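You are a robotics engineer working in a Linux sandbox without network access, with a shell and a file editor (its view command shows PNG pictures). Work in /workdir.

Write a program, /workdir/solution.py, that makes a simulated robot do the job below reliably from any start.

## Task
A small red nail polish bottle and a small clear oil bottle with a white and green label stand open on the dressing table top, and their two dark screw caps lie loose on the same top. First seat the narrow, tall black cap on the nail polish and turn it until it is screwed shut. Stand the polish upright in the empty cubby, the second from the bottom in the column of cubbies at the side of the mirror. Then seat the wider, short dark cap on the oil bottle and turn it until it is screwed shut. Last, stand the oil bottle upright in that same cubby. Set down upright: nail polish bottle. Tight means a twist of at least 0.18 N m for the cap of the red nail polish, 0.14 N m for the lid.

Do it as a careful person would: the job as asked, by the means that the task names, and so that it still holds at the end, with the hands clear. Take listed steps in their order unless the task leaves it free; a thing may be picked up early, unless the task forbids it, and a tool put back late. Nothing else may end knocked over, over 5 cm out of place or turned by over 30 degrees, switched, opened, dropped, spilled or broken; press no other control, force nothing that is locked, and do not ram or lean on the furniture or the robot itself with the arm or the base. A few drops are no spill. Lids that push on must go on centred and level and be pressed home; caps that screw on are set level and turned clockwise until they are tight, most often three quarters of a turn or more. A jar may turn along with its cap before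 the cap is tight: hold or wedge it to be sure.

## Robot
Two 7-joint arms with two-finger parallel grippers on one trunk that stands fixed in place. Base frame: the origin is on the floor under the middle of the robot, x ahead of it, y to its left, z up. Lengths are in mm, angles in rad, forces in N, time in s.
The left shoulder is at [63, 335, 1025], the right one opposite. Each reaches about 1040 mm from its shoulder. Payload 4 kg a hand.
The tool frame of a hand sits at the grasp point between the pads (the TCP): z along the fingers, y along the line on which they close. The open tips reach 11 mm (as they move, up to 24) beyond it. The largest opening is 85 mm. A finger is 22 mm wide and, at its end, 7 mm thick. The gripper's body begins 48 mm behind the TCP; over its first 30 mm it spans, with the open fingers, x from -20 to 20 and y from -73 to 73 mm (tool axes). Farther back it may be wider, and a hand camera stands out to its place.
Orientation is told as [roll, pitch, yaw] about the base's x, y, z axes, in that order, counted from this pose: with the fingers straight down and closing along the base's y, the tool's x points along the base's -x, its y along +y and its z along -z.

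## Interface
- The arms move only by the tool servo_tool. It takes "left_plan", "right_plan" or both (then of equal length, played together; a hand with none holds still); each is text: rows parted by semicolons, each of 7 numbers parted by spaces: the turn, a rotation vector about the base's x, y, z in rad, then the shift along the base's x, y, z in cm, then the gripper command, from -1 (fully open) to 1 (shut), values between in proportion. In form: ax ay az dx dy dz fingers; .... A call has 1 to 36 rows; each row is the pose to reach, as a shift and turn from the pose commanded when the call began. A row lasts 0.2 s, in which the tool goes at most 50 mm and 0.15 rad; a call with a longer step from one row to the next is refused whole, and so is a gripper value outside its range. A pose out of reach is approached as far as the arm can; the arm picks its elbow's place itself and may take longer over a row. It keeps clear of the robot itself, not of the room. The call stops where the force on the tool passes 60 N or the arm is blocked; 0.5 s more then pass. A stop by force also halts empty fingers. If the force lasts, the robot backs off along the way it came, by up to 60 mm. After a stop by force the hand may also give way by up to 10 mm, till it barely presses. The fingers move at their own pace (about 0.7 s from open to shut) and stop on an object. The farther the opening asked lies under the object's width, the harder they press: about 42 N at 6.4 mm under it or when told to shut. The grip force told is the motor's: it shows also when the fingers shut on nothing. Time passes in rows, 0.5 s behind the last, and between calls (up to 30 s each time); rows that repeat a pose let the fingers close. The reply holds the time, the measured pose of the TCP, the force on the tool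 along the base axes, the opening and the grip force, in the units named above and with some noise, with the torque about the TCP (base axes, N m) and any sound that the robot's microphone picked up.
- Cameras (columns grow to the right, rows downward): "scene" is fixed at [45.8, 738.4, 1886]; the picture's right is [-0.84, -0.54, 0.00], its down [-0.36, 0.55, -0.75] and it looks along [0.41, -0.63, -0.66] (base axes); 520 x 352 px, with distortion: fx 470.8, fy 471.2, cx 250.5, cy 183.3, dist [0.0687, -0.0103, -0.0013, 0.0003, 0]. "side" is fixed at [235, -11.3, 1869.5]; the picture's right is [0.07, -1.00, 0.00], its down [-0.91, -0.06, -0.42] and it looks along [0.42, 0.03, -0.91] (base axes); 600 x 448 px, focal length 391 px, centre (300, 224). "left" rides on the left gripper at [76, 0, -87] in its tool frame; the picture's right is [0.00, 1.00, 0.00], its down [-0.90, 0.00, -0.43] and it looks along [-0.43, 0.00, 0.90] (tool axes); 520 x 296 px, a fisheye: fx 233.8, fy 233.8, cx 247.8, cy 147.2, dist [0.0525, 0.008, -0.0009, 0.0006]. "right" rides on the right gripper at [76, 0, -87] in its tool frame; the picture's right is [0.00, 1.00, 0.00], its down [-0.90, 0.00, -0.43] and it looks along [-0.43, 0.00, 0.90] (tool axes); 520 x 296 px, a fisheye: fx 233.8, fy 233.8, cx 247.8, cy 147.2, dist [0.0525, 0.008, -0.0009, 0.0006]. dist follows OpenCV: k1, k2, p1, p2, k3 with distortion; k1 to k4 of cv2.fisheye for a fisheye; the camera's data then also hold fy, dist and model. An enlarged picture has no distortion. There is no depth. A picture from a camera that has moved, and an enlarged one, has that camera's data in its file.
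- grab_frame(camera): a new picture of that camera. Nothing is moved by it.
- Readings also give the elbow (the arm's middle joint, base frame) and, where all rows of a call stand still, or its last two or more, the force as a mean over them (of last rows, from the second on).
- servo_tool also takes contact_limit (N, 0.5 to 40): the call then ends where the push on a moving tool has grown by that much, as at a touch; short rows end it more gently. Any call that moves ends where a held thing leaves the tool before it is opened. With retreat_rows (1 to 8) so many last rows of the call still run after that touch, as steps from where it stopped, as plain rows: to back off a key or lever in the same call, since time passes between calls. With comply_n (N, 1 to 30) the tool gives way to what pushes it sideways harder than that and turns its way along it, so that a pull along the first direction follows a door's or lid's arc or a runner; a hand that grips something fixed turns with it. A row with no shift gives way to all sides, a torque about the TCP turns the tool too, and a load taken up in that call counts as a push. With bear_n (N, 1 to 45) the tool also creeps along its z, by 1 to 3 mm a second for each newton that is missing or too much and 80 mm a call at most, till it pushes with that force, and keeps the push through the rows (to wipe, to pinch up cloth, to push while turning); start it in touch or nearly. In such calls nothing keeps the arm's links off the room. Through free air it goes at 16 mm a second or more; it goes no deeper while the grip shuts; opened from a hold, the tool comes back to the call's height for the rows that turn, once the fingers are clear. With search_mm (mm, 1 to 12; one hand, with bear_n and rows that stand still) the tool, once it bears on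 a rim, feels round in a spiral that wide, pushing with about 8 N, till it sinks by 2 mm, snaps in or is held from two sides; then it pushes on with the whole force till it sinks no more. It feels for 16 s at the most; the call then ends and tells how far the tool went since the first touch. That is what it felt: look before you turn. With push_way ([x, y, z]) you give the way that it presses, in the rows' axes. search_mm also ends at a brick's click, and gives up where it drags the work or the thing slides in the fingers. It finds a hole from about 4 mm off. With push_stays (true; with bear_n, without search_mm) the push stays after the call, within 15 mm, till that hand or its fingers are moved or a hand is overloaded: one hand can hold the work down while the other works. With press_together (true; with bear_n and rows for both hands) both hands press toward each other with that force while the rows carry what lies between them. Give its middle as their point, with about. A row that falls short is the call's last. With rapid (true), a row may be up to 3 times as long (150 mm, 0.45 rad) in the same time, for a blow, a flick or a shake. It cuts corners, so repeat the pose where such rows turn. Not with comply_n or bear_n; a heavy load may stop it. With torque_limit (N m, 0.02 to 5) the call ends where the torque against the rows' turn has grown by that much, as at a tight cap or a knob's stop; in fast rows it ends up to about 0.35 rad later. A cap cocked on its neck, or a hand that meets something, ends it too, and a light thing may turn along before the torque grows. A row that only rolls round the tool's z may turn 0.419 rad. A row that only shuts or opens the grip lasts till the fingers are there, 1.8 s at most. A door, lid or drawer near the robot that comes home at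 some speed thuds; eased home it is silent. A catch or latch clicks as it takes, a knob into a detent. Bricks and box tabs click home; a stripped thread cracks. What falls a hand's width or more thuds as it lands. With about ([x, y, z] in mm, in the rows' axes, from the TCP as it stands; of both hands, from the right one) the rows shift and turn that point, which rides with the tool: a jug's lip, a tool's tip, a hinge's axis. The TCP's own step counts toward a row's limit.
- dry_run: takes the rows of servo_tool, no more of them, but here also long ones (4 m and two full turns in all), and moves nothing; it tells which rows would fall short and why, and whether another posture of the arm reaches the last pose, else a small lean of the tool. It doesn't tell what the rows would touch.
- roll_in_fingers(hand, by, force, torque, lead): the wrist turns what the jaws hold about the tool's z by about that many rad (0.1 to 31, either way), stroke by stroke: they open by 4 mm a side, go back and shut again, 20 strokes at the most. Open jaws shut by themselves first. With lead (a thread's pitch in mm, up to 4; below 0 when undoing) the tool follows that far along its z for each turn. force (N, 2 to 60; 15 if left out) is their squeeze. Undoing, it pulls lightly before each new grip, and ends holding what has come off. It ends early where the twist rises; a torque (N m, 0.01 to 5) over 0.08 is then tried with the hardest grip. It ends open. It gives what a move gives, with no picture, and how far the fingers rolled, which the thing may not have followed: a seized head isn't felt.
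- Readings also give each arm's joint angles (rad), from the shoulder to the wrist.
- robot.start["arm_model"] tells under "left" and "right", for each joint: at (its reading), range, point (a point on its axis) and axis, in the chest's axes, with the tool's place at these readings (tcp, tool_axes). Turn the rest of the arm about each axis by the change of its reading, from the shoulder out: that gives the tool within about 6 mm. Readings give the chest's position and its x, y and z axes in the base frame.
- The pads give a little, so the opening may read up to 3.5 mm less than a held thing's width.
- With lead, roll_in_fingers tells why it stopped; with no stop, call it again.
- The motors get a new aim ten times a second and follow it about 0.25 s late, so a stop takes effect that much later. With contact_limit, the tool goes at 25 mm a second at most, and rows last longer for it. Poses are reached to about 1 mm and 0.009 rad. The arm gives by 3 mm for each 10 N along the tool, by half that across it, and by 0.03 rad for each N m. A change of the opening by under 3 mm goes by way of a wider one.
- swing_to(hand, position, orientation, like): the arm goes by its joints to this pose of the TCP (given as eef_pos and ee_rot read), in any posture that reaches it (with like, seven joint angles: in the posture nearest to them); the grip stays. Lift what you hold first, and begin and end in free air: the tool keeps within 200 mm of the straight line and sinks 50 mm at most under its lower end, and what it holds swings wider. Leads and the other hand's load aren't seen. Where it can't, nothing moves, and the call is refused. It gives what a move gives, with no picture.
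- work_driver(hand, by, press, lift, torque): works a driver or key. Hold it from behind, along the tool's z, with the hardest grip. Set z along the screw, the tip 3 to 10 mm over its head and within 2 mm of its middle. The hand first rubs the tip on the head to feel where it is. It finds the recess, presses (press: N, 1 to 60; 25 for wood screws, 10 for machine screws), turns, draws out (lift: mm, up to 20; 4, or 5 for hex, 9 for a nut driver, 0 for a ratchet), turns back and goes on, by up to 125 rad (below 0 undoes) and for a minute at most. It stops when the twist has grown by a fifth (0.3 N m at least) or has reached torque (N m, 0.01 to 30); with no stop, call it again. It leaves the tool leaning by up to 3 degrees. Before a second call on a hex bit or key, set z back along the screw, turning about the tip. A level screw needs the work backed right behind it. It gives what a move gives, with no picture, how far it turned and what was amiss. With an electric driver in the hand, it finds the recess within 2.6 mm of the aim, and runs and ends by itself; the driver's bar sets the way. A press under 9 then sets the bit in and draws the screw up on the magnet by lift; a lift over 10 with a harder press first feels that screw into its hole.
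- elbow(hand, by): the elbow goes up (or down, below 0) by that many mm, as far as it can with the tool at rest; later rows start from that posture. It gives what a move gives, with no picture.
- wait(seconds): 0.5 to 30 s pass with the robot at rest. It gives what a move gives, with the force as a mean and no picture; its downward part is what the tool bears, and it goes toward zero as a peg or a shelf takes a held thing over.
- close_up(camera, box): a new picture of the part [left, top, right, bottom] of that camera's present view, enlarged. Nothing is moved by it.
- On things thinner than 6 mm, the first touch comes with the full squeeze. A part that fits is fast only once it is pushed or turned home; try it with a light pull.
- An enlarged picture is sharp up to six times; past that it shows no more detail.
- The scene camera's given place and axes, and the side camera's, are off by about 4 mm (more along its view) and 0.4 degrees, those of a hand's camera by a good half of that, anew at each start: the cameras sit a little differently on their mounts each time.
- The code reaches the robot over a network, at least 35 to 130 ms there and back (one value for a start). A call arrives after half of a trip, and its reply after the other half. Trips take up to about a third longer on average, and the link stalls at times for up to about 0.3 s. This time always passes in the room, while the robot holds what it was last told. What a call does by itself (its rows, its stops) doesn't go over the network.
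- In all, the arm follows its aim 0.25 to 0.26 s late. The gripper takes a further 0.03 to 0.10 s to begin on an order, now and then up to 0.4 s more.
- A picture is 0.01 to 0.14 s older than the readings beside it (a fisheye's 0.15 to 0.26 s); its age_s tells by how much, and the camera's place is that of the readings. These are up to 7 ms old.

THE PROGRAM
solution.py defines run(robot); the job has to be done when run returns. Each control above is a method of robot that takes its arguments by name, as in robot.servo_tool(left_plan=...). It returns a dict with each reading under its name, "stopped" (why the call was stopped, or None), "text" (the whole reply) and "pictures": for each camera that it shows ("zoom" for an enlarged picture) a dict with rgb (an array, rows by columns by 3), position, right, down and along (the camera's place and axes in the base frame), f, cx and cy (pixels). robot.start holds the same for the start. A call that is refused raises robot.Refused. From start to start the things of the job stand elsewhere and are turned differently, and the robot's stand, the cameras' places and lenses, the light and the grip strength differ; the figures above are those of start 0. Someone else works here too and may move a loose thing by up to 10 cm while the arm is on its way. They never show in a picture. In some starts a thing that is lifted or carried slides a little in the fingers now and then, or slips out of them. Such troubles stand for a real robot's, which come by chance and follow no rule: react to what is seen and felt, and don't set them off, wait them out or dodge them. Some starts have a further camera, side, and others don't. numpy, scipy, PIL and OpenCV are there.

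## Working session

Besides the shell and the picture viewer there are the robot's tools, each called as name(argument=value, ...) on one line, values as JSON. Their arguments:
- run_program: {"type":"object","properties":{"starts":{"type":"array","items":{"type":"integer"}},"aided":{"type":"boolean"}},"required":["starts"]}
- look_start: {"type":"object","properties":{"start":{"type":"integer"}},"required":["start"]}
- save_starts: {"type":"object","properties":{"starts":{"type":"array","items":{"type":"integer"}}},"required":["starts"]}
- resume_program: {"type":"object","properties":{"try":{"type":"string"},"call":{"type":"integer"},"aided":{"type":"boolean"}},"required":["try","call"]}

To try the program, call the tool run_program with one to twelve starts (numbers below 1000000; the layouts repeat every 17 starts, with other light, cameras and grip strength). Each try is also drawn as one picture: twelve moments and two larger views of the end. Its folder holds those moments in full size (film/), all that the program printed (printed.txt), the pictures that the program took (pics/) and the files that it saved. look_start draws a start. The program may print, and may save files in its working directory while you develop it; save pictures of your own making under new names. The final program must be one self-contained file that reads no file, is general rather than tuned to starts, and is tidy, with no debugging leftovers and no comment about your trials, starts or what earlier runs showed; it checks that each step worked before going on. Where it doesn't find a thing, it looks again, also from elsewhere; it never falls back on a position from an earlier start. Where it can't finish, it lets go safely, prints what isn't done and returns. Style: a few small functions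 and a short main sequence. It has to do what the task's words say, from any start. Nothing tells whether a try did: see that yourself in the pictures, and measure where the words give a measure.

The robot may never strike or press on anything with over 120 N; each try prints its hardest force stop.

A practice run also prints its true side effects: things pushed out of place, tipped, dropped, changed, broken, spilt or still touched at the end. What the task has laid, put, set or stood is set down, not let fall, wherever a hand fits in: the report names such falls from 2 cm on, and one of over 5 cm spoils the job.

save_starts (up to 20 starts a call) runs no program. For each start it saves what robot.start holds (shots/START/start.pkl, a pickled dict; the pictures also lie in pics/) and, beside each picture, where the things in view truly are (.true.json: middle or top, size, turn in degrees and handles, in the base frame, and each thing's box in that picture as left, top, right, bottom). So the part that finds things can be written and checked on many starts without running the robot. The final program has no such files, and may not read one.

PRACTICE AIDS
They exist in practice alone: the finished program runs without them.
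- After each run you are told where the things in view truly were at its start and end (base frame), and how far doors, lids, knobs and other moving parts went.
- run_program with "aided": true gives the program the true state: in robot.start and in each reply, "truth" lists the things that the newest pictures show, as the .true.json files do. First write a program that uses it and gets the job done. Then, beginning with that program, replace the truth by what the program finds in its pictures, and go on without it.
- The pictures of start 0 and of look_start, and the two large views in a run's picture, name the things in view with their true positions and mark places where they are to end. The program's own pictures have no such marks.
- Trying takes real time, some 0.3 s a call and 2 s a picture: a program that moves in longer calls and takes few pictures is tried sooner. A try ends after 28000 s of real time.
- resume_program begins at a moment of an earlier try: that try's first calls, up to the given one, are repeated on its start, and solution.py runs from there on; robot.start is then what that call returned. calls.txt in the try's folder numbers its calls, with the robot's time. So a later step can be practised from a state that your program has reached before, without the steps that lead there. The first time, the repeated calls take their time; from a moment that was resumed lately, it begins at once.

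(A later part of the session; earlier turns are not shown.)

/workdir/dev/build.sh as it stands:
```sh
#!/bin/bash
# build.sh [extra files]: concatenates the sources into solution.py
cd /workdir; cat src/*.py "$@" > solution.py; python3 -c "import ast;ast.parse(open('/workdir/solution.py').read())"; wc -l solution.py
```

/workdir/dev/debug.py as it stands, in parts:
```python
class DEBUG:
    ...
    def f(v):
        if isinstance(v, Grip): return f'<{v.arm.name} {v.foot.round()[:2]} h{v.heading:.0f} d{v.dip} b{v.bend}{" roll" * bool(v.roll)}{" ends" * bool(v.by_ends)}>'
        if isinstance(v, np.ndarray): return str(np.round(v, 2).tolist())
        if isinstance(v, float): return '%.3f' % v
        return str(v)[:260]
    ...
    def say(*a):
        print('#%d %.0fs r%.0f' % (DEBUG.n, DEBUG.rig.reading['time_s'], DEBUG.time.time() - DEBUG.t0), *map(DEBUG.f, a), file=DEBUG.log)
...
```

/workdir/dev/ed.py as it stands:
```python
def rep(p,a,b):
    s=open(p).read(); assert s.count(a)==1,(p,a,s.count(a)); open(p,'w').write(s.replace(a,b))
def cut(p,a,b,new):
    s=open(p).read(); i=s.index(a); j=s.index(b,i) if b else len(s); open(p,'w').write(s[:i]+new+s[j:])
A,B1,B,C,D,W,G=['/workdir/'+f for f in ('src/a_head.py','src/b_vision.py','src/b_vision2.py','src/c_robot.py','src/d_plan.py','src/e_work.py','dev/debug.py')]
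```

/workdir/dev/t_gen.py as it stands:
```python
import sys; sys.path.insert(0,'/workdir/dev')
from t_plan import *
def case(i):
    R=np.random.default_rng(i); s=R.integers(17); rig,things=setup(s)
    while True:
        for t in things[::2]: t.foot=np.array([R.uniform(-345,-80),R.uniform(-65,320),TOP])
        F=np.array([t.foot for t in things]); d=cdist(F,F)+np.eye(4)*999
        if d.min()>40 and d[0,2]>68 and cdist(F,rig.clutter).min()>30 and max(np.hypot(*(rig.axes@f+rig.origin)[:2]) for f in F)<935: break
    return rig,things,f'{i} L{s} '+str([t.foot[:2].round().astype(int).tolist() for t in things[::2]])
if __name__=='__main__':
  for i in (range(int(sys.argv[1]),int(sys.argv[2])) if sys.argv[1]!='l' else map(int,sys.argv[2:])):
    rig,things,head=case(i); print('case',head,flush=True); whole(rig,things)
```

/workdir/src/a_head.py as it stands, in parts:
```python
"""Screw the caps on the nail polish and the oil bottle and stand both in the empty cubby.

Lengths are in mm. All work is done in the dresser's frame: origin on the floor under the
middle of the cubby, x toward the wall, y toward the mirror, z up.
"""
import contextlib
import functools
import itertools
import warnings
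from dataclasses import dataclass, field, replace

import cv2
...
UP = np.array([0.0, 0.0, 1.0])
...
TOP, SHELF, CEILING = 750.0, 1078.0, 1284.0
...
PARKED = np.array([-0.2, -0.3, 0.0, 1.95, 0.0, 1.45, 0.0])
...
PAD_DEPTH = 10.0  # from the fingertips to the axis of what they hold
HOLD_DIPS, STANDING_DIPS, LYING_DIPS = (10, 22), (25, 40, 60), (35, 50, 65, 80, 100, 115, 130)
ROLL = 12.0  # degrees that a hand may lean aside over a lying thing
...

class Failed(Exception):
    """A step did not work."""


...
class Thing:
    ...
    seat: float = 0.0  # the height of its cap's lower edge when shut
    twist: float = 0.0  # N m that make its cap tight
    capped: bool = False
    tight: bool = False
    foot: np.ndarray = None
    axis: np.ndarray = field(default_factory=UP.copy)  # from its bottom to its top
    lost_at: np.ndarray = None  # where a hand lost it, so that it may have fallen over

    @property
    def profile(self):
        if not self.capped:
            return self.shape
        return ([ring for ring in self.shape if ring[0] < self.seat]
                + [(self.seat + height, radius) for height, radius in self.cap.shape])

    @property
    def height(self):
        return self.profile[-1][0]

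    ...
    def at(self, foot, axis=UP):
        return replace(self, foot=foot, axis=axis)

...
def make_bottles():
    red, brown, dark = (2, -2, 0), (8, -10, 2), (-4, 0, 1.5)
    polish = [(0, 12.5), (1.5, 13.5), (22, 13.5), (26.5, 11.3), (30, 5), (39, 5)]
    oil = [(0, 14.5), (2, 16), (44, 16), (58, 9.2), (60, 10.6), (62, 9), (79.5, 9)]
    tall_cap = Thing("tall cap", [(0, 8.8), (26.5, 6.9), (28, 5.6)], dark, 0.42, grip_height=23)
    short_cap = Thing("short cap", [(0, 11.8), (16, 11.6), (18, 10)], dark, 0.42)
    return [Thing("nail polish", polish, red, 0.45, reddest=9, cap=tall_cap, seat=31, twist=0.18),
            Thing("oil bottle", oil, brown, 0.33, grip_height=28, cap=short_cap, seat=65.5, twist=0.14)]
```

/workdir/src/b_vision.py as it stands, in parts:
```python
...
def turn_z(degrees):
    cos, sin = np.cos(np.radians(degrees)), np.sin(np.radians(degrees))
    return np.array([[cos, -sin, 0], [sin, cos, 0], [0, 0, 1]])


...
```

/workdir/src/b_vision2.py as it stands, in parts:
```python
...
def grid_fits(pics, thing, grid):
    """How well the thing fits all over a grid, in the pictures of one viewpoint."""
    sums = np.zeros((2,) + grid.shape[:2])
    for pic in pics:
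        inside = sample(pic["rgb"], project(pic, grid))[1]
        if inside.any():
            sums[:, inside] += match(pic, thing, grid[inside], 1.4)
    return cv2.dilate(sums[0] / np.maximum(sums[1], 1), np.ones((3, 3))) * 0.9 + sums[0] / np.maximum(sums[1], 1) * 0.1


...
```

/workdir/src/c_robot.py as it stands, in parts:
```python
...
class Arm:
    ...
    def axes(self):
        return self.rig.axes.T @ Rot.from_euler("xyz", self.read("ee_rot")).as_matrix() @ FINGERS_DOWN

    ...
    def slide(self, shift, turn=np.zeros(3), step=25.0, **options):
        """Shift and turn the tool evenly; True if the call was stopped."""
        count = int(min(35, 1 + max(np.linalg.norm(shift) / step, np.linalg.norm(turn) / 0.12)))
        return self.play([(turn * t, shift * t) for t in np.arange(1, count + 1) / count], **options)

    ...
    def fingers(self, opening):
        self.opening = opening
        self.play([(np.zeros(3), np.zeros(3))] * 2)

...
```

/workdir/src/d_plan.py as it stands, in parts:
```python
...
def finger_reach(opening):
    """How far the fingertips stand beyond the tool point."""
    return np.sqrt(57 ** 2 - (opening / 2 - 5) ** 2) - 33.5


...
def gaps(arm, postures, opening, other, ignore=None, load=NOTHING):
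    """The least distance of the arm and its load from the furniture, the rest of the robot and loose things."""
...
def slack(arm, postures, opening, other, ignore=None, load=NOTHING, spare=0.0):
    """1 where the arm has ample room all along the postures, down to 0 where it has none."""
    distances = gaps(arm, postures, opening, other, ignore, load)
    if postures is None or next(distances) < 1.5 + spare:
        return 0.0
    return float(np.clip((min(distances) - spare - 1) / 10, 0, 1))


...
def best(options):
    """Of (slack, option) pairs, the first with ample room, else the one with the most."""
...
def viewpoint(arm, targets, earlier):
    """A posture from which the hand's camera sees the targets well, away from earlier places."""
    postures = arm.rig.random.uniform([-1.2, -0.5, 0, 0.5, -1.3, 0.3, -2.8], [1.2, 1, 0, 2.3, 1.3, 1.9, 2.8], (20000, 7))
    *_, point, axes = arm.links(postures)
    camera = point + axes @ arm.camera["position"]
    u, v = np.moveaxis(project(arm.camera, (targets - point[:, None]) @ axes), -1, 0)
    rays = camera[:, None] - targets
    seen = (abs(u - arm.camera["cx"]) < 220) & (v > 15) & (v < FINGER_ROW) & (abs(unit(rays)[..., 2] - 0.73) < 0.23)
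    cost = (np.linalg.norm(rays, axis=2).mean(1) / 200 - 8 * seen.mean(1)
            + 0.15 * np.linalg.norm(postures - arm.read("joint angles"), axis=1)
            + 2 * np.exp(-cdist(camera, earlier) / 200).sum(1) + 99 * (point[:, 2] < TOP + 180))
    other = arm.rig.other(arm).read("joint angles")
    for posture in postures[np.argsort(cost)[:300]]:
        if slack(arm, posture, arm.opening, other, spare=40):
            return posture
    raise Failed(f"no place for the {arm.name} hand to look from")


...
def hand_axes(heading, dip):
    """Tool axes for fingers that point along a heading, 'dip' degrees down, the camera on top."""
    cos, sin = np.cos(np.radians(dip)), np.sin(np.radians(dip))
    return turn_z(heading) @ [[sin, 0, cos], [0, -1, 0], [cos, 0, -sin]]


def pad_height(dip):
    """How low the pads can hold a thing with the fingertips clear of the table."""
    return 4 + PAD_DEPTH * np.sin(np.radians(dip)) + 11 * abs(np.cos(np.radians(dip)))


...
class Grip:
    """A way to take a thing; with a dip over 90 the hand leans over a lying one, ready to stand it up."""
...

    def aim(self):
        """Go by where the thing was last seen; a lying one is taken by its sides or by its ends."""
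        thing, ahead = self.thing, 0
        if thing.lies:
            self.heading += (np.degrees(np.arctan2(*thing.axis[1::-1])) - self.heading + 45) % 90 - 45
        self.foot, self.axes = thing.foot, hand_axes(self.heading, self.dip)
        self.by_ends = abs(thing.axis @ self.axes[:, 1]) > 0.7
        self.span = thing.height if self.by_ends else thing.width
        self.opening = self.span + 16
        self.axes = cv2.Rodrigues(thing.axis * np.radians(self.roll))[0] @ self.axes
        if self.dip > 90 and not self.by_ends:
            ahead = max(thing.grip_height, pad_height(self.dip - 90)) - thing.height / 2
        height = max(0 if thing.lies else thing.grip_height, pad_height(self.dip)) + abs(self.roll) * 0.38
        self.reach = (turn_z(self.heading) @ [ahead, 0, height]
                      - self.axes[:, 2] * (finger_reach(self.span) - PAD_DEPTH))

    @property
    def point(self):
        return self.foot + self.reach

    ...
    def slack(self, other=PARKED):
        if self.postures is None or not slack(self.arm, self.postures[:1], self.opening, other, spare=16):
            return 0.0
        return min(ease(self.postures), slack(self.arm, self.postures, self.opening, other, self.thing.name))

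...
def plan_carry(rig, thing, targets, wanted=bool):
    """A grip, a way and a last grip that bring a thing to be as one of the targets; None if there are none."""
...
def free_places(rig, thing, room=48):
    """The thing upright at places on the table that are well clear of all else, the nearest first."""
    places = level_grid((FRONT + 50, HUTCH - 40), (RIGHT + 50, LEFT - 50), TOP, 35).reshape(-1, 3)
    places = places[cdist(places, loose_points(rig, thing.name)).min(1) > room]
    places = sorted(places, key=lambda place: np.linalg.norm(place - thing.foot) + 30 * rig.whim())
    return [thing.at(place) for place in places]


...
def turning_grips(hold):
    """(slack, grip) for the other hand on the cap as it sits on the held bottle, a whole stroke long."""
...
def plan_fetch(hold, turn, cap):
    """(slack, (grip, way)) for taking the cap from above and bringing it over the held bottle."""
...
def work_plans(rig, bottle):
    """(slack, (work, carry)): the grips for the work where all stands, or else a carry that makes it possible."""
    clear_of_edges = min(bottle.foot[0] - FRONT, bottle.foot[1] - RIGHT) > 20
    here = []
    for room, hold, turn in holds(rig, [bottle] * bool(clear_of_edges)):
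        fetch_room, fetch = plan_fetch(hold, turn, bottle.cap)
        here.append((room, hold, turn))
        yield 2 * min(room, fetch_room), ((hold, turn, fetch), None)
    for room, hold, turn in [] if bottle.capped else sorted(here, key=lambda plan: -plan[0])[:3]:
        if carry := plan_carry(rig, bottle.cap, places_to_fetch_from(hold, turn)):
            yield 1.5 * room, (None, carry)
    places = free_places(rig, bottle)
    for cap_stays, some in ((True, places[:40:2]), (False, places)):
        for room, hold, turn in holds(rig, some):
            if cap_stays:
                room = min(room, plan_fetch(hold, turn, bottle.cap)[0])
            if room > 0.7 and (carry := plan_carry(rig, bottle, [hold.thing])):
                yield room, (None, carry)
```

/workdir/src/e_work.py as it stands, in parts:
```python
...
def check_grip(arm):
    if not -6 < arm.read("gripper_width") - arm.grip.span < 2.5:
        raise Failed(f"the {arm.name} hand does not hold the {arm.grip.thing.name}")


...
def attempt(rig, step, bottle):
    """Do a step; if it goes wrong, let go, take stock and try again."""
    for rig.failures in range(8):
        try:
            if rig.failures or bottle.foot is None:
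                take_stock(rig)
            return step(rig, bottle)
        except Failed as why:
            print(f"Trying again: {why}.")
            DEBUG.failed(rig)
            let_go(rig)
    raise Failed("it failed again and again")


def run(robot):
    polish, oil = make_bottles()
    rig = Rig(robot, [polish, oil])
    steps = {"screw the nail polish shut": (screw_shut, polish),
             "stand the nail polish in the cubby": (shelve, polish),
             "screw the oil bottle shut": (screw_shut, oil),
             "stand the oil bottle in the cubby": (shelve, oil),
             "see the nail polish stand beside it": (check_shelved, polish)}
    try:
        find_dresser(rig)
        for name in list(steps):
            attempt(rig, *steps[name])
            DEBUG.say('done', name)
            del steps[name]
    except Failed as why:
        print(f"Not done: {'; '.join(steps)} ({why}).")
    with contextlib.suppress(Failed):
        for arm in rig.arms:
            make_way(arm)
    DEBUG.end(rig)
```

```bash
cd /workdir; cat /tmp/g0.txt /tmp/g1.txt | grep -c case;  cat /tmp/g0.txt /tmp/g1.txt | grep -c FAILED; grep -h "nail" /tmp/g0.txt /tmp/g1.txt | grep -o -E "HOLD [lr]\[[^]]*\]h-?[0-9]+d[0-9]+b-?1 s[0-9.]+ off-?[0-9]+ s[0-9.]+" | sed -E 's/HOLD .*h-?[0-9]+(d[0-9]+)b-?1 s[0-9.]+ off-?[0-9]+ /\1 /' | sort | uniq -c; cat > /tmp/a.py <<'EOF'
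import sys; sys.path.insert(0,'/workdir/dev')
from t_gen import *
rig,T,head=case(126); t=T[0].at(np.array([-249,107,TOP]))
for dip in (10,12,14,16,18,20,22):
    out=[]
    for arm in rig.arms:
      for h in range(-120,121,30):
        g=Grip(arm,t,h,dip,-1)
        if g.postures is not None:
            r,u=best(turning_grips(g)); out.append(f'{arm.name[0]}{h}:{g.slack():.1f}/{r:.2f}[{next(gaps(arm,g.postures,g.opening,PARKED)):.0f}]')
    print(dip,' '.join(out))
EOF
OMP_NUM_THREADS=1 python3 /tmp/a.py | cut -c1-250; grep -h " plan " runs/02[47]*/log.txt | grep -o -E "d(10|22) " | awk '{a[NR%2 $0]++} END{for(k in a) print k,a[k]}'
```

```text
125
2
    117 d10 s1.0
      1 d22 s0.2
      5 d22 s0.3
10 l-120:0.0/1.00[-55] l-90:0.0/1.00[0] l-60:0.0/1.00[0] l0:0.0/1.00[0] l30:0.0/1.00[0] r-60:0.0/1.00[0] r-30:0.0/1.00[0] r0:0.0/1.00[0] r60:0.0/1.00[0] r90:0.0/1.00[0]
12 l-120:0.0/1.00[-55] l-90:0.0/1.00[0] l-60:0.0/1.00[0] l0:0.0/1.00[0] l30:0.0/1.00[0] r-60:0.0/1.00[0] r-30:0.0/1.00[0] r0:0.0/1.00[0] r60:0.0/1.00[0] r90:0.0/1.00[0] r120:0.0/1.00[-20]
14 l-120:0.0/0.91[-55] l-90:0.0/1.00[0] l-60:0.0/1.00[0] l0:0.0/1.00[0] l30:0.0/1.00[0] r-60:0.0/1.00[0] r-30:0.0/1.00[0] r0:0.0/1.00[0] r60:0.0/1.00[0] r90:0.0/0.91[0] r120:0.0/0.91[-22]
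16 l-120:0.0/0.01[-55] l-90:0.0/1.00[0] l-60:0.0/1.00[0] l0:0.0/1.00[0] l30:0.0/1.00[0] r-60:0.0/1.00[0] r-30:0.0/1.00[0] r0:0.0/1.00[0] r60:0.0/1.00[0] r90:0.0/0.01[0] r120:0.0/0.01[-24]
18 l-120:0.0/0.00[-55] l-90:0.0/0.85[0] l-60:0.0/0.85[0] l0:0.0/0.85[0] l30:0.0/0.85[0] r-60:0.0/0.85[0] r-30:0.0/0.85[0] r0:0.0/0.85[0] r60:0.0/0.85[0] r90:0.0/0.00[0] r120:0.0/0.00[-26]
20 l-120:0.0/0.00[-55] l-90:0.0/0.57[1] l-60:0.0/0.57[1] l0:0.0/0.57[1] l30:0.0/0.57[1] r-60:0.0/0.57[1] r-30:0.0/0.57[1] r0:0.0/0.57[1] r60:0.0/0.57[1] r90:0.0/0.00[1] r120:0.0/0.00[-28]
22 l-120:0.0/0.00[-55] l-90:1.0/0.31[5] l-60:0.0/0.31[5] l0:0.0/0.31[5] l30:0.9/0.31[5] r-60:0.0/0.31[5] r-30:1.0/0.31[5] r0:0.1/0.31[5] r60:0.0/0.31[5] r90:0.9/0.00[5] r120:0.0/0.00[-29]
1d22  10
0d10  22
1d10  16
0d22  3
```

```bash
cd /workdir; cat > /tmp/e.py <<'EOF'
import sys; sys.path.insert(0,'/workdir/dev')
from ed import *
rep(D,'''    places = free_places(rig, bottle)
    for cap_stays''','''    places, enough = free_places(rig, bottle), 0.2
    for cap_stays''')
rep(D,'''            if cap_stays:
                room = min(room, plan_fetch(hold, turn, bottle.cap)[0])
            if room > 0.7 and (carry := plan_carry(rig, bottle, [hold.thing])):
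                yield room, (None, carry)
''','''            if cap_stays and room > enough:
                room = min(room, plan_fetch(hold, turn, bottle.cap)[0])
            if room > enough and (carry := plan_carry(rig, bottle, [hold.thing])):
                enough = room + 0.05
                yield room, (None, carry)
''')
EOF
python3 /tmp/e.py; cat /tmp/g0.txt /tmp/g1.txt | grep -B2 FAILED | grep -E "case|FAILED" | cut -c1-200; grep -h -B1 -E "d22b-?1 s[0-9.]+ off-?[0-9]+ s0.[23]" /tmp/g0.txt /tmp/g1.txt | cut -c1-200; OMP_NUM_THREADS=1 python3 dev/t_gen.py l 126 | cut -c1-250
```

```text
case 126 L5 [[-167, 317], [-132, 183]]
     FAILED no carry t64
case 154 L5 [[-170, 14], [-292, 284]]
     FAILED no carry t90
case 21 L5 [[-184, 208], [-321, 178]]
     HOLD r[-184  208]h90d22b1 s1.0 off0 s0.3 take h15 s1.0 lift69 | nail r[-184  208]h75d25b-1>r[-17  45]h30d25b-1 lift30 s1.0 t57
--
case 54 L5 [[-224, 192], [-311, 292]]
     HOLD r[-224  192]h75d22b-1 s1.0 off0 s0.3 take h-45 s1.0 lift69 | nail r[-224  192]h75d25b-1>r[-17  45]h30d25b-1 lift30 s1.0 t76
--
case 101 L5 [[-250, 237], [-188, 48]]
     tall r[-299  241]h-30d60b1>r[-284  142]h-60d60b1 lift30 s1.0 | HOLD l[-250  237]h0d22b-1 s0.7 off0 s0.3 take h-45 s1.0 lift69 | nail r[-250  237]h0d25b-1>r[-17  45]h30d25b-1 lift30 s1.0 t128
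--
case 120 L5 [[-330, 32], [-172, 157]]
     tall r[-299  241]h-30d60b1>r[-249  247]h-30d60b1 lift30 s1.0 | HOLD l[-330   32]h-75d22b-1 s1.0 off0 s0.3 take h45 s1.0 lift144 | nail r[-330   32]h-45d25b-1>r[-17  45]h30d25b-1 lift30 s1.0 t134
--
case 144 L5 [[-326, 297], [-127, 126]]
     HOLD l[-326  297]h-75d22b-1 s1.0 off0 s0.2 take h45 s1.0 lift69 | nail r[-326  297]h105d25b-1>r[-17  45]h30d25b-1 lift30 s1.0 t72
--
case 149 L5 [[-223, 263], [-307, 302]]
     tall r[-299  241]h120d60b1>r[-319  492]h75d60b1 lift105 s1.0 | HOLD r[-223  263]h60d22b-1 s1.0 off0 s0.3 take h0 s1.0 lift69 | nail r[-223  263]h75d25b-1>r[-17  45]h30d25b-1 lift30 s1.0 t134
case 126 L5 [[-167, 317], [-132, 183]]
     nail r[-167  317]h60d40b-1>r[-249  352]h45d40b-1 lift60 s1.0 | HOLD r[-249  352]h15d22b-1 s1.0 off0 s0.3 take h-75 s0.6 lift199 | nail r[-249  352]h15d25b-1>r[-17  45]h30d25b-1 lift30 s1.0 t134
     oil  r[-132  183]h0d25b-1>r[-214  212]h-15d25b-1 lift30 s1.0 | HOLD l[-211  214]h15d22b-1 s1.0 off0 s1.0 take h15 s1.0 lift140 | oil  r[-211  214]h-15d25b-1>r[-17 -15]h0d25b-1 lift30 s1.0 t9
```

```bash
cd /workdir; cat > /tmp/e.py <<'EOF'
import sys; sys.path.insert(0,'/workdir/dev')
from ed import *
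cut(A,'"""Screw the caps','import contextlib','''"""Screw the caps on the nail polish and the oil bottle and stand both in the empty cubby.

The dresser and the things on it are found by matching their shapes to the pictures. One hand
holds a bottle from the side while the other seats the cap by feel and turns it till the wrist
reads enough twist. Every move is first checked against a model of the arms and the furniture.
A step that goes wrong is tried again after a fresh look round, and what fell over is stood up.

Lengths are in mm. All work is done in the dresser's frame: origin on the floor under the
middle of the cubby, x toward the wall, y toward the mirror, z up.
"""
''')
rep(A,'reddest=9,','reddest=np.inf,')
cut(A,'HOLD_DIPS, STANDING','\n\nclass Failed','''
# Degrees: how steeply the fingers may point down, lean aside over a lying thing, and turn a cap in one stroke.
HOLD_DIPS, STANDING_DIPS, LYING_DIPS = (10, 22), (25, 40, 60), (35, 50, 65, 80, 100, 115, 130)
ROLL, STROKE = 12.0, 90.0
''')
rep(B,'''    return cv2.dilate(sums[0] / np.maximum(sums[1], 1), np.ones((3, 3))) * 0.9 + sums[0] / np.maximum(sums[1], 1) * 0.1
''','''    fits = sums[0] / np.maximum(sums[1], 1)
    return 0.9 * cv2.dilate(fits, np.ones((3, 3))) + 0.1 * fits  # viewpoints may disagree by a cell
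''')
rep(D,'''    postures = arm.rig.random.uniform([-1.2, -0.5, 0, 0.5, -1.3, 0.3, -2.8], [1.2, 1, 0, 2.3, 1.3, 1.9, 2.8], (20000, 7))
''','''    low, high = [-1.2, -0.5, 0, 0.5, -1.3, 0.3, -2.8], [1.2, 1, 0, 2.3, 1.3, 1.9, 2.8]
    postures = arm.rig.random.uniform(low, high, (20000, 7))
''')
cut(D,'    def aim(self):','    @property\n    def point(self):\n        return self.foot','''    def aim(self):
        """Go by where the thing was last seen; a lying one is taken by its sides or by its ends."""
        thing, ahead = self.thing, 0
        if thing.lies:
            self.heading += (np.degrees(np.arctan2(*thing.axis[1::-1])) - self.heading + 45) % 90 - 45
        self.axes = cv2.Rodrigues(thing.axis * np.radians(self.roll))[0] @ hand_axes(self.heading, self.dip)
        by_ends = abs(thing.axis @ self.axes[:, 1]) > 0.7
        self.span = thing.height if by_ends else thing.width
        if self.dip > 90 and not by_ends:
            ahead = max(thing.grip_height, pad_height(self.dip - 90)) - thing.height / 2
        height = max(0 if thing.lies else thing.grip_height, pad_height(self.dip)) + 0.38 * abs(self.roll)
        pads = turn_z(self.heading) @ [ahead, 0, height]
        self.foot, self.reach = thing.foot, pads - self.axes[:, 2] * (finger_reach(self.span) - PAD_DEPTH)

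    @property
    def opening(self):
        return self.span + 16

''')
rep(W,'''    for rig.failures in range(8):
        try:
            if rig.failures or bottle.foot is None:''','''    for failures in range(8):
        rig.failures = failures
        try:
            if failures or bottle.foot is None:''')
rep(W,'"see the nail polish stand beside it"','"check that the nail polish still stands there"')
rep(G,'{" ends" * bool(v.by_ends)}','{" ends" * bool(v.span != v.thing.width)}')
EOF
python3 /tmp/e.py; cat src/*.py | awk 'length>120' | grep -v DEBUG; python3 -m pyflakes --version 2>/dev/null; cat > dev/x_cub.py <<'EOF'


_follow, DROPPED = follow, set()
def follow(arm, way):
    thing = arm.grip.thing
    _follow(arm, way)
    if way[-1][0][2] > SHELF and thing.name not in DROPPED:
        DROPPED.add(thing.name)
        R = np.random.default_rng(int(abs(arm.point[0]) * 1000))
        if thing.name == 'oil bottle' and R.random() < 0.3: return
        arm.slide(UP * 12, arm.axes[:, 2] * R.choice([-1, 1]) * 0.6)
        DEBUG.say('DROP', thing.name, arm.point - [0, 0, SHELF])
        arm.fingers(thing.width + 12); arm.fingers(0); check_grip(arm)
EOF
dev/build.sh dev/debug.py dev/x_cub.py
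```

```text
1350 solution.py
```

run_program(starts=[158,159,160,161,162,164], aided=true)

```text
start 158: the program ran to its end; ended at 709 s after 329 calls; force stops 0; side effects: nail polish tipped; picture: runs/028_start158/film.png
truly, at the start (base frame, mm): nail polish bottle middle [479.0, 20.0, 769.0], turned -15.0 degrees; second hutch cubby top [769.0, -181.0, 1078.0], turned -90.0 degrees; oil dropper bottle middle [483.0, -239.0, 790.0], turned 49.0 degrees; water spray pump middle [753.0, 42.0, 1045.0], slid to -0.0 (shut 0.0, open 5.0); shampoo cap middle [749.0, -34.0, 1048.0], turned -30.0 degrees
truly, at the end (base frame, mm): nail polish bottle middle [741.0, -139.0, 1090.0], turned -151.0 degrees; second hutch cubby top [769.0, -181.0, 1078.0], turned -90.0 degrees; oil dropper bottle middle [483.0, -239.0, 790.0], turned 49.0 degrees; lid middle [480.0, -180.0, 759.0], turned -90.0 degrees
truly, parts that move: water spray pump slides from 0 (shut) to 5 (open) mm: -0 at the start, -0 to -0 on the way, -0 at the end; scent pump slides from 0 (shut) to 2 (open) mm: -0 at the start, -0 to -0 on the way, -0 at the end; white roller drum turns from 0 (shut) to 360 (open) degrees: -1.6 at the start, -1.6 to -1.6 on the way, -1.6 at the end; bare refill drum turns from 0 (shut) to 360 (open) degrees: 0 at the start, 0 to 0 on the way, 0 at the end; serum pump slides from 0 (shut) to 7 (open) mm: -0 at the start, -0 to -0 on the way, -0 at the end; upper dressing table drawer slides from 0 (shut) to 265 (open) mm: 0 at the start, 0 to 0 on the way, 0 at the end; hair pin case lid turns from 0 (shut) to 115 (open) degrees: -0 at the start, -0 to -0 on the way, -0 at the end; lower dressing table drawer slides from 0 (shut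) to 265 (open) mm: 0 at the start, 0 to 0 on the way, 0 at the end
Trying again: the right hand does not hold the nail polish.
Trying again: no way was found to bring the things to where they are needed.
Trying again: no way was found to bring the things to where they are needed.
Trying again: no way was found to bring the things to where they are needed.
Trying again: no way was found to bring the things to where they are needed.
Trying again: no way was found to bring the things to where they are needed.
Trying again: no way was found to bring the things to where they are needed.
Trying again: no way was found to bring the things to where they are needed.
Not done: stand the nail polish in the cubby; screw the oil bottle shut; stand the oil bottle in the cubby; check that the nail polish still stands there (it failed again and again).

start 159: the program ran to its end; ended at 1445 s after 681 calls; force stops 0; side effects: essential oil tipped; picture: runs/028_start159/film.png
truly, at the start (base frame, mm): nail polish bottle middle [595.0, 102.0, 769.0], turned -144.0 degrees; second hutch cubby top [734.0, -141.0, 1078.0], turned -135.0 degrees; oil dropper bottle middle [537.0, 141.0, 790.0], turned -72.0 degrees; hair spray can middle [707.0, -198.0, 1377.0], turned -135.0 degrees; lid middle [707.0, -198.0, 1444.0], turned -135.0 degrees; hand cream tube middle [709.0, -143.0, 977.0], turned -115.0 degrees
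truly, at the end (base frame, mm): nail polish bottle middle [752.0, -96.0, 1097.0], turned -75.0 degrees; second hutch cubby top [734.0, -141.0, 1078.0], turned -135.0 degrees; oil dropper bottle middle [724.0, -109.0, 766.0], turned -111.0 degrees
truly, parts that move: water spray pump slides from 0 (shut) to 5 (open) mm: -0 at the start, -0 to -0 on the way, -0 at the end; upper dressing table drawer slides from 0 (shut) to 265 (open) mm: 0 at the start, 0 to 0 on the way, 0 at the end; hair pin case lid turns from 0 (shut) to 115 (open) degrees: -0 at the start, -0 to -0 on the way, -0 at the end; lower dressing table drawer slides from 0 (shut) to 265 (open) mm: 0 at the start, 0 to 0 on the way, 0 at the end; white roller drum turns from 0 (shut) to 360 (open) degrees: -1.6 at the start, -1.6 to -1.6 on the way, -1.6 at the end; wide dressing table drawer slides from 0 (shut) to 265 (open) mm: 0 at the start, 0 to 0 on the way, 0 at the end; scent pump slides from 0 (shut) to 2 (open) mm: -0 at the start, -0 to -0 on the way, -0 at the end; bare refill drum turns from 0 (shut) to 360 (open) degrees: 0 at the start, 0 to 0 on the way, 0 at the end
Trying again: the nail polish is not where it was expected.
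Trying again: the right hand does not hold the nail polish.
Trying again: the right hand does not hold the oil bottle.
Trying again: no way was found to bring the things to where they are needed.
Trying again: no way was found to bring the things to where they are needed.
Trying again: no way was found to bring the things to where they are needed.
Trying again: no way was found to bring the things to where they are needed.
Trying again: no way was found to bring the things to where they are needed.
Trying again: no way was found to bring the things to where they are needed.
Trying again: no way was found to bring the things to where they are needed.
Not done: stand the oil bottle in the cubby; check that the nail polish still stands there (it failed again and again).

start 160: the program ran to its end; ended at 868 s after 414 calls; force stops 0; side effects: essential oil tipped; picture: runs/028_start160/film.png
truly, at the start (base frame, mm): nail polish bottle middle [738.0, -76.0, 769.0], turned 168.0 degrees; second hutch cubby top [734.0, -212.0, 1078.0], turned -135.0 degrees; oil dropper bottle middle [604.0, 116.0, 790.0], turned -20.0 degrees; hair spray can middle [707.0, -269.0, 1377.0], turned -135.0 degrees; lid middle [707.0, -269.0, 1444.0], turned -135.0 degrees
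truly, at the end (base frame, mm): nail polish bottle middle [762.0, -155.0, 1097.0], turned -156.0 degrees; second hutch cubby top [734.0, -212.0, 1078.0], turned -135.0 degrees; oil dropper bottle middle [743.0, -201.0, 1094.0], turned -88.0 degrees
truly, parts that move: white roller drum turns from 0 (shut) to 360 (open) degrees: -1.6 at the start, -1.6 to -1.6 on the way, -1.6 at the end; upper dressing table drawer slides from 0 (shut) to 265 (open) mm: 0 at the start, 0 to 0 on the way, 0 at the end; hair pin case lid turns from 0 (shut) to 115 (open) degrees: -0 at the start, -0 to -0 on the way, -0 at the end; lower dressing table drawer slides from 0 (shut) to 265 (open) mm: 0 at the start, 0 to 0 on the way, 0 at the end; water spray pump slides from 0 (shut) to 5 (open) mm: -0 at the start, -0 to -0 on the way, -0 at the end; wide dressing table drawer slides from 0 (shut) to 265 (open) mm: 0 at the start, 0 to 0 on the way, 0 at the end
Trying again: the right hand does not hold the nail polish.
Trying again: the left hand does not hold the oil bottle.
Trying again: no way was found to bring the things to where they are needed.
Trying again: no way was found to bring the things to where they are needed.
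Trying again: no way was found to bring the things to where they are needed.
Trying again: no way was found to bring the things to where they are needed.
Trying again: no way was found to bring the things to where they are needed.
Trying again: no way was found to bring the things to where they are needed.
Trying again: no way was found to bring the things to where they are needed.
Not done: stand the oil bottle in the cubby; check that the nail polish still stands there (it failed again and again).

start 161: the program ran to its end; ended at 856 s after 431 calls; force stops 0; side effects: essential oil tipped; picture: runs/028_start161/film.png
truly, at the start (base frame, mm): nail polish bottle middle [447.0, -366.0, 769.0], turned -50.0 degrees; second hutch cubby top [522.0, -636.0, 1078.0], turned -135.0 degrees; oil dropper bottle middle [517.0, -281.0, 790.0], turned 177.0 degrees; lotion cap middle [542.0, -559.0, 1024.0], turned -95.0 degrees; shampoo cap middle [612.0, -518.0, 1048.0], turned -75.0 degrees; hair spray can middle [495.0, -693.0, 1377.0], turned -135.0 degrees; body lotion bottle middle [542.0, -559.0, 965.0], turned -95.0 degrees; water spray pump middle [668.0, -467.0, 1045.0], slid to -0.0 (shut 0.0, open 5.0); hand cream tube middle [497.0, -638.0, 977.0], turned -115.0 degrees; lid middle [495.0, -693.0, 1444.0], turned -135.0 degrees; conditioner cap middle [649.0, -554.0, 1048.0], turned -75.0 degrees; shampoo bottle middle [612.0, -518.0, 975.0], turned -75.0 degrees
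truly, at the end (base frame, mm): nail polish bottle middle [454.0, -659.0, 1097.0], turned -54.0 degrees; second hutch cubby top [522.0, -636.0, 1078.0], turned -135.0 degrees; oil dropper bottle middle [564.0, -611.0, 1094.0], turned -70.0 degrees; lotion cap middle [542.0, -559.0, 1024.0], turned -95.0 degrees; cap of the red nail polish middle [454.0, -659.0, 1123.0], turned -33.0 degrees; body lotion bottle middle [542.0, -559.0, 965.0], turned -95.0 degrees; hand cream tube middle [497.0, -638.0, 977.0], turned -115.0 degrees; shampoo cap middle [612.0, -518.0, 1048.0], turned -75.0 degrees; perfume cap middle [605.0, -472.0, 928.0], turned -135.0 degrees; tube cap middle [497.0, -638.0, 913.0], turned -115.0 degrees; shampoo bottle middle [612.0, -518.0, 975.0], turned -75.0 degrees; miniature perfume bottle middle [605.0, -472.0, 916.0], turned -135.0 degrees; lid middle [596.0, -600.0, 1094.0], turned -71.0 degrees; blue lid middle [630.0, -470.0, 925.0], turned -135.0 degrees; water spray pump middle [668.0, -467.0, 1045.0], slid to -0.0 (shut 0.0, open 5.0); eye gel pot middle [630.0, -470.0, 916.0], turned -135.0 degrees
truly, parts that move: water spray pump slides from 0 (shut) to 5 (open) mm: -0 at the start, -0 to -0 on the way, -0 at the end; scent pump slides from 0 (shut) to 2 (open) mm: -0 at the start, -0 to -0 on the way, -0 at the end; white roller drum turns from 0 (shut) to 360 (open) degrees: -1.6 at the start, -1.6 to -1.6 on the way, -1.6 at the end; wide dressing table drawer slides from 0 (shut) to 265 (open) mm: 0 at the start, 0 to 0 on the way, 0 at the end; bare refill drum turns from 0 (shut) to 360 (open) degrees: 0 at the start, 0 to 0 on the way, 0 at the end; upper dressing table drawer slides from 0 (shut) to 265 (open) mm: 0 at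 the start, 0 to 0 on the way, 0 at the end; hair pin case lid turns from 0 (shut) to 115 (open) degrees: -0 at the start, -0 to -0 on the way, -0 at the end; lower dressing table drawer slides from 0 (shut) to 265 (open) mm: 0 at the start, 0 to 0 on the way, 0 at the end
Trying again: the right hand does not hold the nail polish.
Trying again: the right hand does not hold the oil bottle.
Trying again: no way was found to bring the things to where they are needed.
Trying again: no way was found to bring the things to where they are needed.
Trying again: no way was found to bring the things to where they are needed.
Trying again: no way was found to bring the things to where they are needed.
Trying again: no way was found to bring the things to where they are needed.
Trying again: no way was found to bring the things to where they are needed.
Trying again: no way was found to bring the things to where they are needed.
Not done: stand the oil bottle in the cubby; check that the nail polish still stands there (it failed again and again).

start 162: the program ran to its end; ended at 832 s after 361 calls; force stops 0; side effects: nail polish tipped; picture: runs/028_start162/film.png
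truly, at the start (base frame, mm): nail polish bottle middle [487.0, 15.0, 769.0], turned -125.0 degrees; second hutch cubby top [769.0, -131.0, 1078.0], turned -90.0 degrees; oil dropper bottle middle [555.0, -5.0, 790.0], turned -108.0 degrees
truly, at the end (base frame, mm): nail polish bottle middle [739.0, -85.0, 1090.0], turned -26.0 degrees; second hutch cubby top [769.0, -131.0, 1078.0], turned -90.0 degrees; oil dropper bottle middle [555.0, -5.0, 790.0], turned -108.0 degrees; white lint roller middle [540.0, 285.0, 764.0], turned -92.0 degrees
truly, parts that move: water spray pump slides from 0 (shut) to 5 (open) mm: -0 at the start, -0 to -0 on the way, -0 at the end; white roller drum turns from 0 (shut) to 360 (open) degrees: -1.6 at the start, -1.6 to -1.6 on the way, -1.6 at the end; scent pump slides from 0 (shut) to 2 (open) mm: -0 at the start, -0 to -0 on the way, -0 at the end; upper dressing table drawer slides from 0 (shut) to 265 (open) mm: 0 at the start, 0 to 0 on the way, 0 at the end; bare refill drum turns from 0 (shut) to 360 (open) degrees: 0 at the start, 0 to 0 on the way, 0 at the end; hair pin case lid turns from 0 (shut) to 115 (open) degrees: -0 at the start, -0 to -0 on the way, -0 at the end; wide dressing table drawer slides from 0 (shut) to 265 (open) mm: 0 at the start, 0 to 0 on the way, 0 at the end; lower dressing table drawer slides from 0 (shut) to 265 (open) mm: 0 at the start, 0 to 0 on the way, 0 at the end
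Trying again: the nail polish is not where it was expected.
Trying again: the right hand does not hold the nail polish.
Trying again: no way was found to bring the things to where they are needed.
Trying again: no way was found to bring the things to where they are needed.
Trying again: no way was found to bring the things to where they are needed.
Trying again: no way was found to bring the things to where they are needed.
Trying again: no way was found to bring the things to where they are needed.
Trying again: no way was found to bring the things to where they are needed.
Trying again: no way was found to bring the things to where they are needed.
Not done: stand the nail polish in the cubby; screw the oil bottle shut; stand the oil bottle in the cubby; check that the nail polish still stands there (it failed again and again).

start 164: the program ran to its end; ended at 753 s after 382 calls; force stops 0; side effects: none; picture: runs/028_start164/film.png
truly, at the start (base frame, mm): nail polish bottle middle [549.0, 163.0, 769.0], turned 152.0 degrees; second hutch cubby top [869.0, -131.0, 1078.0], turned -90.0 degrees; oil dropper bottle middle [551.0, -45.0, 790.0], turned 122.0 degrees
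truly, at the end (base frame, mm): nail polish bottle middle [851.0, -151.0, 1097.0], turned 110.0 degrees; second hutch cubby top [869.0, -131.0, 1078.0], turned -90.0 degrees; oil dropper bottle middle [584.0, -324.0, 40.0], turned 105.0 degrees
truly, parts that move: water spray pump slides from 0 (shut) to 5 (open) mm: -0 at the start, -0 to -0 on the way, -0 at the end; white roller drum turns from 0 (shut) to 360 (open) degrees: -1.6 at the start, -1.6 to -1.6 on the way, -1.6 at the end; scent pump slides from 0 (shut) to 2 (open) mm: -0 at the start, -0 to -0 on the way, -0 at the end; bare refill drum turns from 0 (shut) to 360 (open) degrees: 0 at the start, 0 to 0 on the way, 0 at the end; upper dressing table drawer slides from 0 (shut) to 265 (open) mm: 0 at the start, 0 to 0 on the way, 0 at the end; hair pin case lid turns from 0 (shut) to 115 (open) degrees: -0 at the start, -0 to -0 on the way, -0 at the end; wide dressing table drawer slides from 0 (shut) to 265 (open) mm: 0 at the start, 0 to 0 on the way, 0 at the end; lower dressing table drawer slides from 0 (shut) to 265 (open) mm: 0 at the start, 0 to 0 on the way, 0 at the end
Trying again: the right hand does not hold the nail polish.
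Trying again: the right hand does not hold the oil bottle.
Trying again: no way was found to bring the things to where they are needed.
Trying again: no way was found to bring the things to where they are needed.
Trying again: no way was found to bring the things to where they are needed.
Trying again: no way was found to bring the things to where they are needed.
Trying again: no way was found to bring the things to where they are needed.
Trying again: no way was found to bring the things to where they are needed.
Trying again: no way was found to bring the things to where they are needed.
Not done: stand the oil bottle in the cubby; check that the nail polish still stands there (it failed again and again).
```

```bash
cd /workdir; for d in runs/028*; do echo $d; sed -n '/DROP/,$p' $d/log.txt | grep -E "DROP|FAILED|look.*(nail|oil).*REC|carry " | cut -c1-175 | awk '/no way/{n++} n<1' | sed 's/^#[0-9]* [0-9]*s r[0-9]*/  /'; done;  cat /tmp/g0.txt /tmp/g1.txt | grep -c case;  cat /tmp/g0.txt /tmp/g1.txt | grep -c FAILED
```

```text
runs/028_start158
   DROP nail polish [-25.79, 39.25, 64.6]
   FAILED the right hand does not hold the nail polish ['shelve', 'carry', 'follow', 'check_grip']
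   look16 right nail polish 0.758 [-41.9, 51.3, 1078.0] moved [0.1, 0.3] err [-14.13, 7.14] 1090.000 96 axis [-0.78, 0.63, 0.0] capped REC
   look17 right oil bottle 0.631 [-287.7, -56.2, 750.0] moved [-1.7, 2.8] err [-0.84, -1.42] 790.000 0  REC
runs/028_start159
   DROP nail polish [-26.42, 39.36, 65.9]
   FAILED the right hand does not hold the nail polish ['shelve', 'carry', 'follow', 'check_grip']
   look25 left nail polish 0.233 [20.6, 68.1, 1078.0] moved [-3.4, 14.1] err [280.67, -50.51] 762.000 96 axis [0.1, -0.99, 0.0] capped REC
   look26 left nail polish 0.239 [-36.9, 83.4, 1078.0] moved [-3.9, 2.4] err [223.17, -35.21] 762.000 96 axis [-0.98, 0.21, 0.0] capped REC
   look27 left nail polish 0.195 [18.2, 84.5, 1078.0] moved [3.2, 0.5] err [278.27, -34.11] 762.000 96 capped REC
   look28 right nail polish 0.245 [26.9, 57.6, 1078.0] moved [-3.1, 0.6] err [286.97, -61.01] 762.000 96 axis [0.81, -0.59, 0.0] capped REC
   look29 right nail polish 0.172 [22.6, 95.0, 1078.0] moved [-1.4, -1.0] err [282.67, -23.61] 762.000 96 capped REC
   look30 right nail polish 0.276 [-57.5, 96.2, 1078.0] moved [-15.5, 6.2] err [202.57, -22.41] 762.000 96 axis [0.81, -0.59, 0.0] capped REC
   look31 right nail polish 0.229 [28.9, 55.8, 1078.0] moved [4.9, 1.8] err [288.97, -62.81] 762.000 96 axis [0.78, -0.63, 0.0] capped REC
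   look32 right nail polish 0.276 [-17.1, 77.9, 1078.0] moved [-17.1, 11.9] err [242.97, -40.71] 762.000 96 axis [-0.99, 0.16, 0.0] capped REC
   look33 right nail polish 0.248 [-45.6, 91.7, 1078.0] moved [-0.6, 1.7] err [214.47, -26.91] 762.000 96 axis [0.78, -0.63, 0.0] capped REC
   look34 left nail polish 0.239 [19.9, 53.8, 1078.0] moved [-4.1, 2.8] err [279.97, -64.81] 762.000 96 axis [0.81, -0.59, 0.0] capped REC
   look35 left nail polish 0.217 [-2.6, 64.4, 1078.0] moved [-17.6, -16.6] err [257.47, -54.21] 762.000 96 axis [0.84, -0.54, 0.0] capped REC
   look36 left nail polish 0.236 [-34.3, 80.1, 1078.0] moved [-7.3, 2.1] err [225.77, -38.51] 762.000 96 axis [-0.97, 0.26, 0.0] capped REC
   look37 right nail polish 0.705 [-248.0, 129.8, 750.0] moved [-1.0, 2.8] err [9.57, 7.53] 762.000 96 axis [0.91, 0.41, 0.0] capped REC
   look38 right oil bottle 0.419 [-338.7, 67.9, 750.0] moved [-1.7, 0.9] err [0.68, 3.64] 790.000 0  REC
   carry nail polish <left [-248.  130.] h114 d115 b1 ends> <left [-249.  142.] h30 d80 b1 ends>
   look42 left nail polish 0.657 [-245.8, 141.1, 750.0] moved [3.2, -0.9] err [5.86, -12.23] 762.000 97 axis [0.5, -0.87, 0.0] capped REC
   carry nail polish <left [-246.  141.] h-60 d115 b1> <left [-249.  142.] h-45 d25 b1>
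   look45 left nail polish 0.634 [-247.0, 136.2, 750.0] moved [2.0, -5.8] err [-1.58, -2.23] 769.000 0 capped REC
   carry nail polish <right [-247.  136.] h105 d25 b-1> <right [-17.  45.] h30 d25 b-1>
   look48 right nail polish 0.797 [-19.1, 47.1, 1078.0] moved [-2.1, 2.1] err [0.83, 3.89] 1097.000 0 capped REC
   carry oil bottle <right [-341.   63.] h45 d25 b-1> <right [-17. -15.] h0 d25 b-1>
   DROP oil bottle [-28.4, -14.07, 74.6]
   FAILED the right hand does not hold the oil bottle ['shelve', 'carry', 'follow', 'check_grip']
   look58 left oil bottle 0.284 [-6.8, 81.6, 1078.0] moved [-0.8, 0.6] err [23.96, 64.47] 766.000 96 capped REC
   look59 left oil bottle 0.323 [0.6, 32.0, 1078.0] moved [3.6, -1.0] err [31.36, 14.87] 766.000 96 axis [-0.95, 0.31, 0.0] capped REC
   look60 left oil bottle 0.304 [6.6, 60.2, 1078.0] moved [-11.4, -8.8] err [37.36, 43.07] 766.000 96 axis [0.89, 0.45, 0.0] capped REC
   look61 right oil bottle 0.325 [9.1, 50.2, 1078.0] moved [9.1, -6.8] err [39.86, 33.07] 766.000 96 axis [-0.99, -0.1, 0.0] capped REC
   look62 right oil bottle 0.304 [10.0, 31.0, 1078.0] moved [7.0, 7.0] err [40.76, 13.87] 766.000 96 axis [0.89, -0.45, 0.0] capped REC
   look63 right oil bottle 0.261 [-39.2, 76.3, 1078.0] moved [2.8, 1.3] err [-8.44, 59.17] 766.000 96 axis [0.45, -0.89, 0.0] capped REC
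   look64 left oil bottle 0.317 [12.7, 40.0, 1078.0] moved [3.7, 1.0] err [43.46, 22.87] 766.000 96 axis [1.0, 0.05, 0.0] capped REC
   look65 left oil bottle 0.289 [-1.9, 67.3, 1078.0] moved [19.1, -13.7] err [28.86, 50.17] 766.000 96 axis [0.71, 0.71, 0.0] capped REC
   look66 left oil bottle 0.271 [-59.8, 110.4, 1078.0] moved [-14.8, 14.4] err [-29.04, 93.27] 766.000 96 axis [-1.0, -0.0, 0.0] capped REC
   look67 right oil bottle 0.326 [23.6, 53.8, 1078.0] moved [14.6, -9.2] err [54.36, 36.67] 766.000 96 axis [-1.0, 0.05, 0.0] capped REC
   look68 right oil bottle 0.276 [1.9, 35.1, 1078.0] moved [-1.1, 8.1] err [32.66, 17.97] 766.000 96 axis [-0.95, 0.31, 0.0] capped REC
   look69 right oil bottle 0.337 [3.7, 56.9, 1078.0] moved [18.7, 5.9] err [34.46, 39.77] 766.000 96 axis [-0.93, -0.36, 0.0] capped REC
runs/028_start160
   DROP nail polish [-27.47, 38.47, 65.0]
   FAILED the right hand does not hold the nail polish ['shelve', 'carry', 'follow', 'check_grip']
   look19 right nail polish 0.778 [-18.3, 63.5, 1078.0] moved [-0.3, 0.5] err [8.06, 0.49] 1097.000 0 capped REC
   look20 right oil bottle 0.472 [-317.7, 138.5, 750.0] moved [1.3, -0.5] err [7.98, -3.46] 790.000 0  REC
   carry oil bottle <left [-323.  139.] h-45 d25 b1> <left [-17. -25.] h-15 d25 b1>
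   DROP oil bottle [-27.74, -21.57, 75.2]
   FAILED the left hand does not hold the oil bottle ['shelve', 'carry', 'follow', 'check_grip']
   look31 left oil bottle 0.399 [-3.6, 19.3, 1078.0] moved [-0.6, 1.3] err [0.05, 4.25] 1094.000 96 axis [0.5, 0.87, 0.0] capped REC
runs/028_start161
   DROP nail polish [-28.06, -40.28, 64.6]
   FAILED the right hand does not hold the nail polish ['shelve', 'carry', 'follow', 'check_grip']
   look16 right nail polish 0.724 [-33.2, -61.7, 1078.0] moved [-0.2, 1.3] err [-2.08, 3.52] 1097.000 0 capped REC
   look17 right oil bottle 0.613 [-254.0, 249.8, 750.0] moved [-1.0, -0.2] err [1.38, -0.01] 790.000 0  REC
   carry short cap <left [-288.    2.] h-30 d25 b-1> <left [-249.    2.] h-30 d25 b-1>
   carry oil bottle <right [-255.  252.] h-15 d25 b-1> <right [-27.  15.] h0 d25 b-1>
   DROP oil bottle [-37.37, 15.89, 76.5]
   FAILED the right hand does not hold the oil bottle ['shelve', 'carry', 'follow', 'check_grip']
   look31 right oil bottle 0.426 [8.4, 52.6, 1078.0] moved [-0.6, -1.4] err [-1.89, 4.11] 1094.000 90 axis [0.41, 0.91, 0.0] capped REC
runs/028_start162
   DROP nail polish [-27.72, 28.53, 65.3]
   FAILED the right hand does not hold the nail polish ['shelve', 'carry', 'follow', 'check_grip']
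   look22 right nail polish 0.778 [-40.1, 38.1, 1078.0] moved [1.9, -0.9] err [-10.26, -7.55] 1090.000 96 axis [-0.63, -0.78, 0.0] capped REC
   look23 right oil bottle 0.628 [-214.9, 127.2, 750.0] moved [-3.9, 3.2] err [-2.0, 0.79] 790.000 0  REC
runs/028_start164
   DROP nail polish [-28.83, -40.31, 65.9]
   FAILED the right hand does not hold the nail polish ['shelve', 'carry', 'follow', 'check_grip']
   look13 right nail polish 0.749 [-18.9, -18.2, 1078.0] moved [-0.9, -0.2] err [-3.21, 0.07] 1097.000 0 capped REC
   look14 right oil bottle 0.613 [-312.8, 83.3, 750.0] moved [0.2, -1.7] err [2.03, -5.45] 790.000 0  REC
   carry oil bottle <right [-315.   90.] h105 d25 b1> <right [-37.  35.] h30 d25 b1>
   DROP oil bottle [-47.32, 29.73, 74.5]
   FAILED the right hand does not hold the oil bottle ['shelve', 'carry', 'follow', 'check_grip']
   look25 left oil bottle 0.375 [18.2, -20.9, 1078.0] moved [0.2, -2.9] err [299.95, 169.34] 40.000 0 axis [1.0, -0.05, 0.0] capped REC
140
2
```

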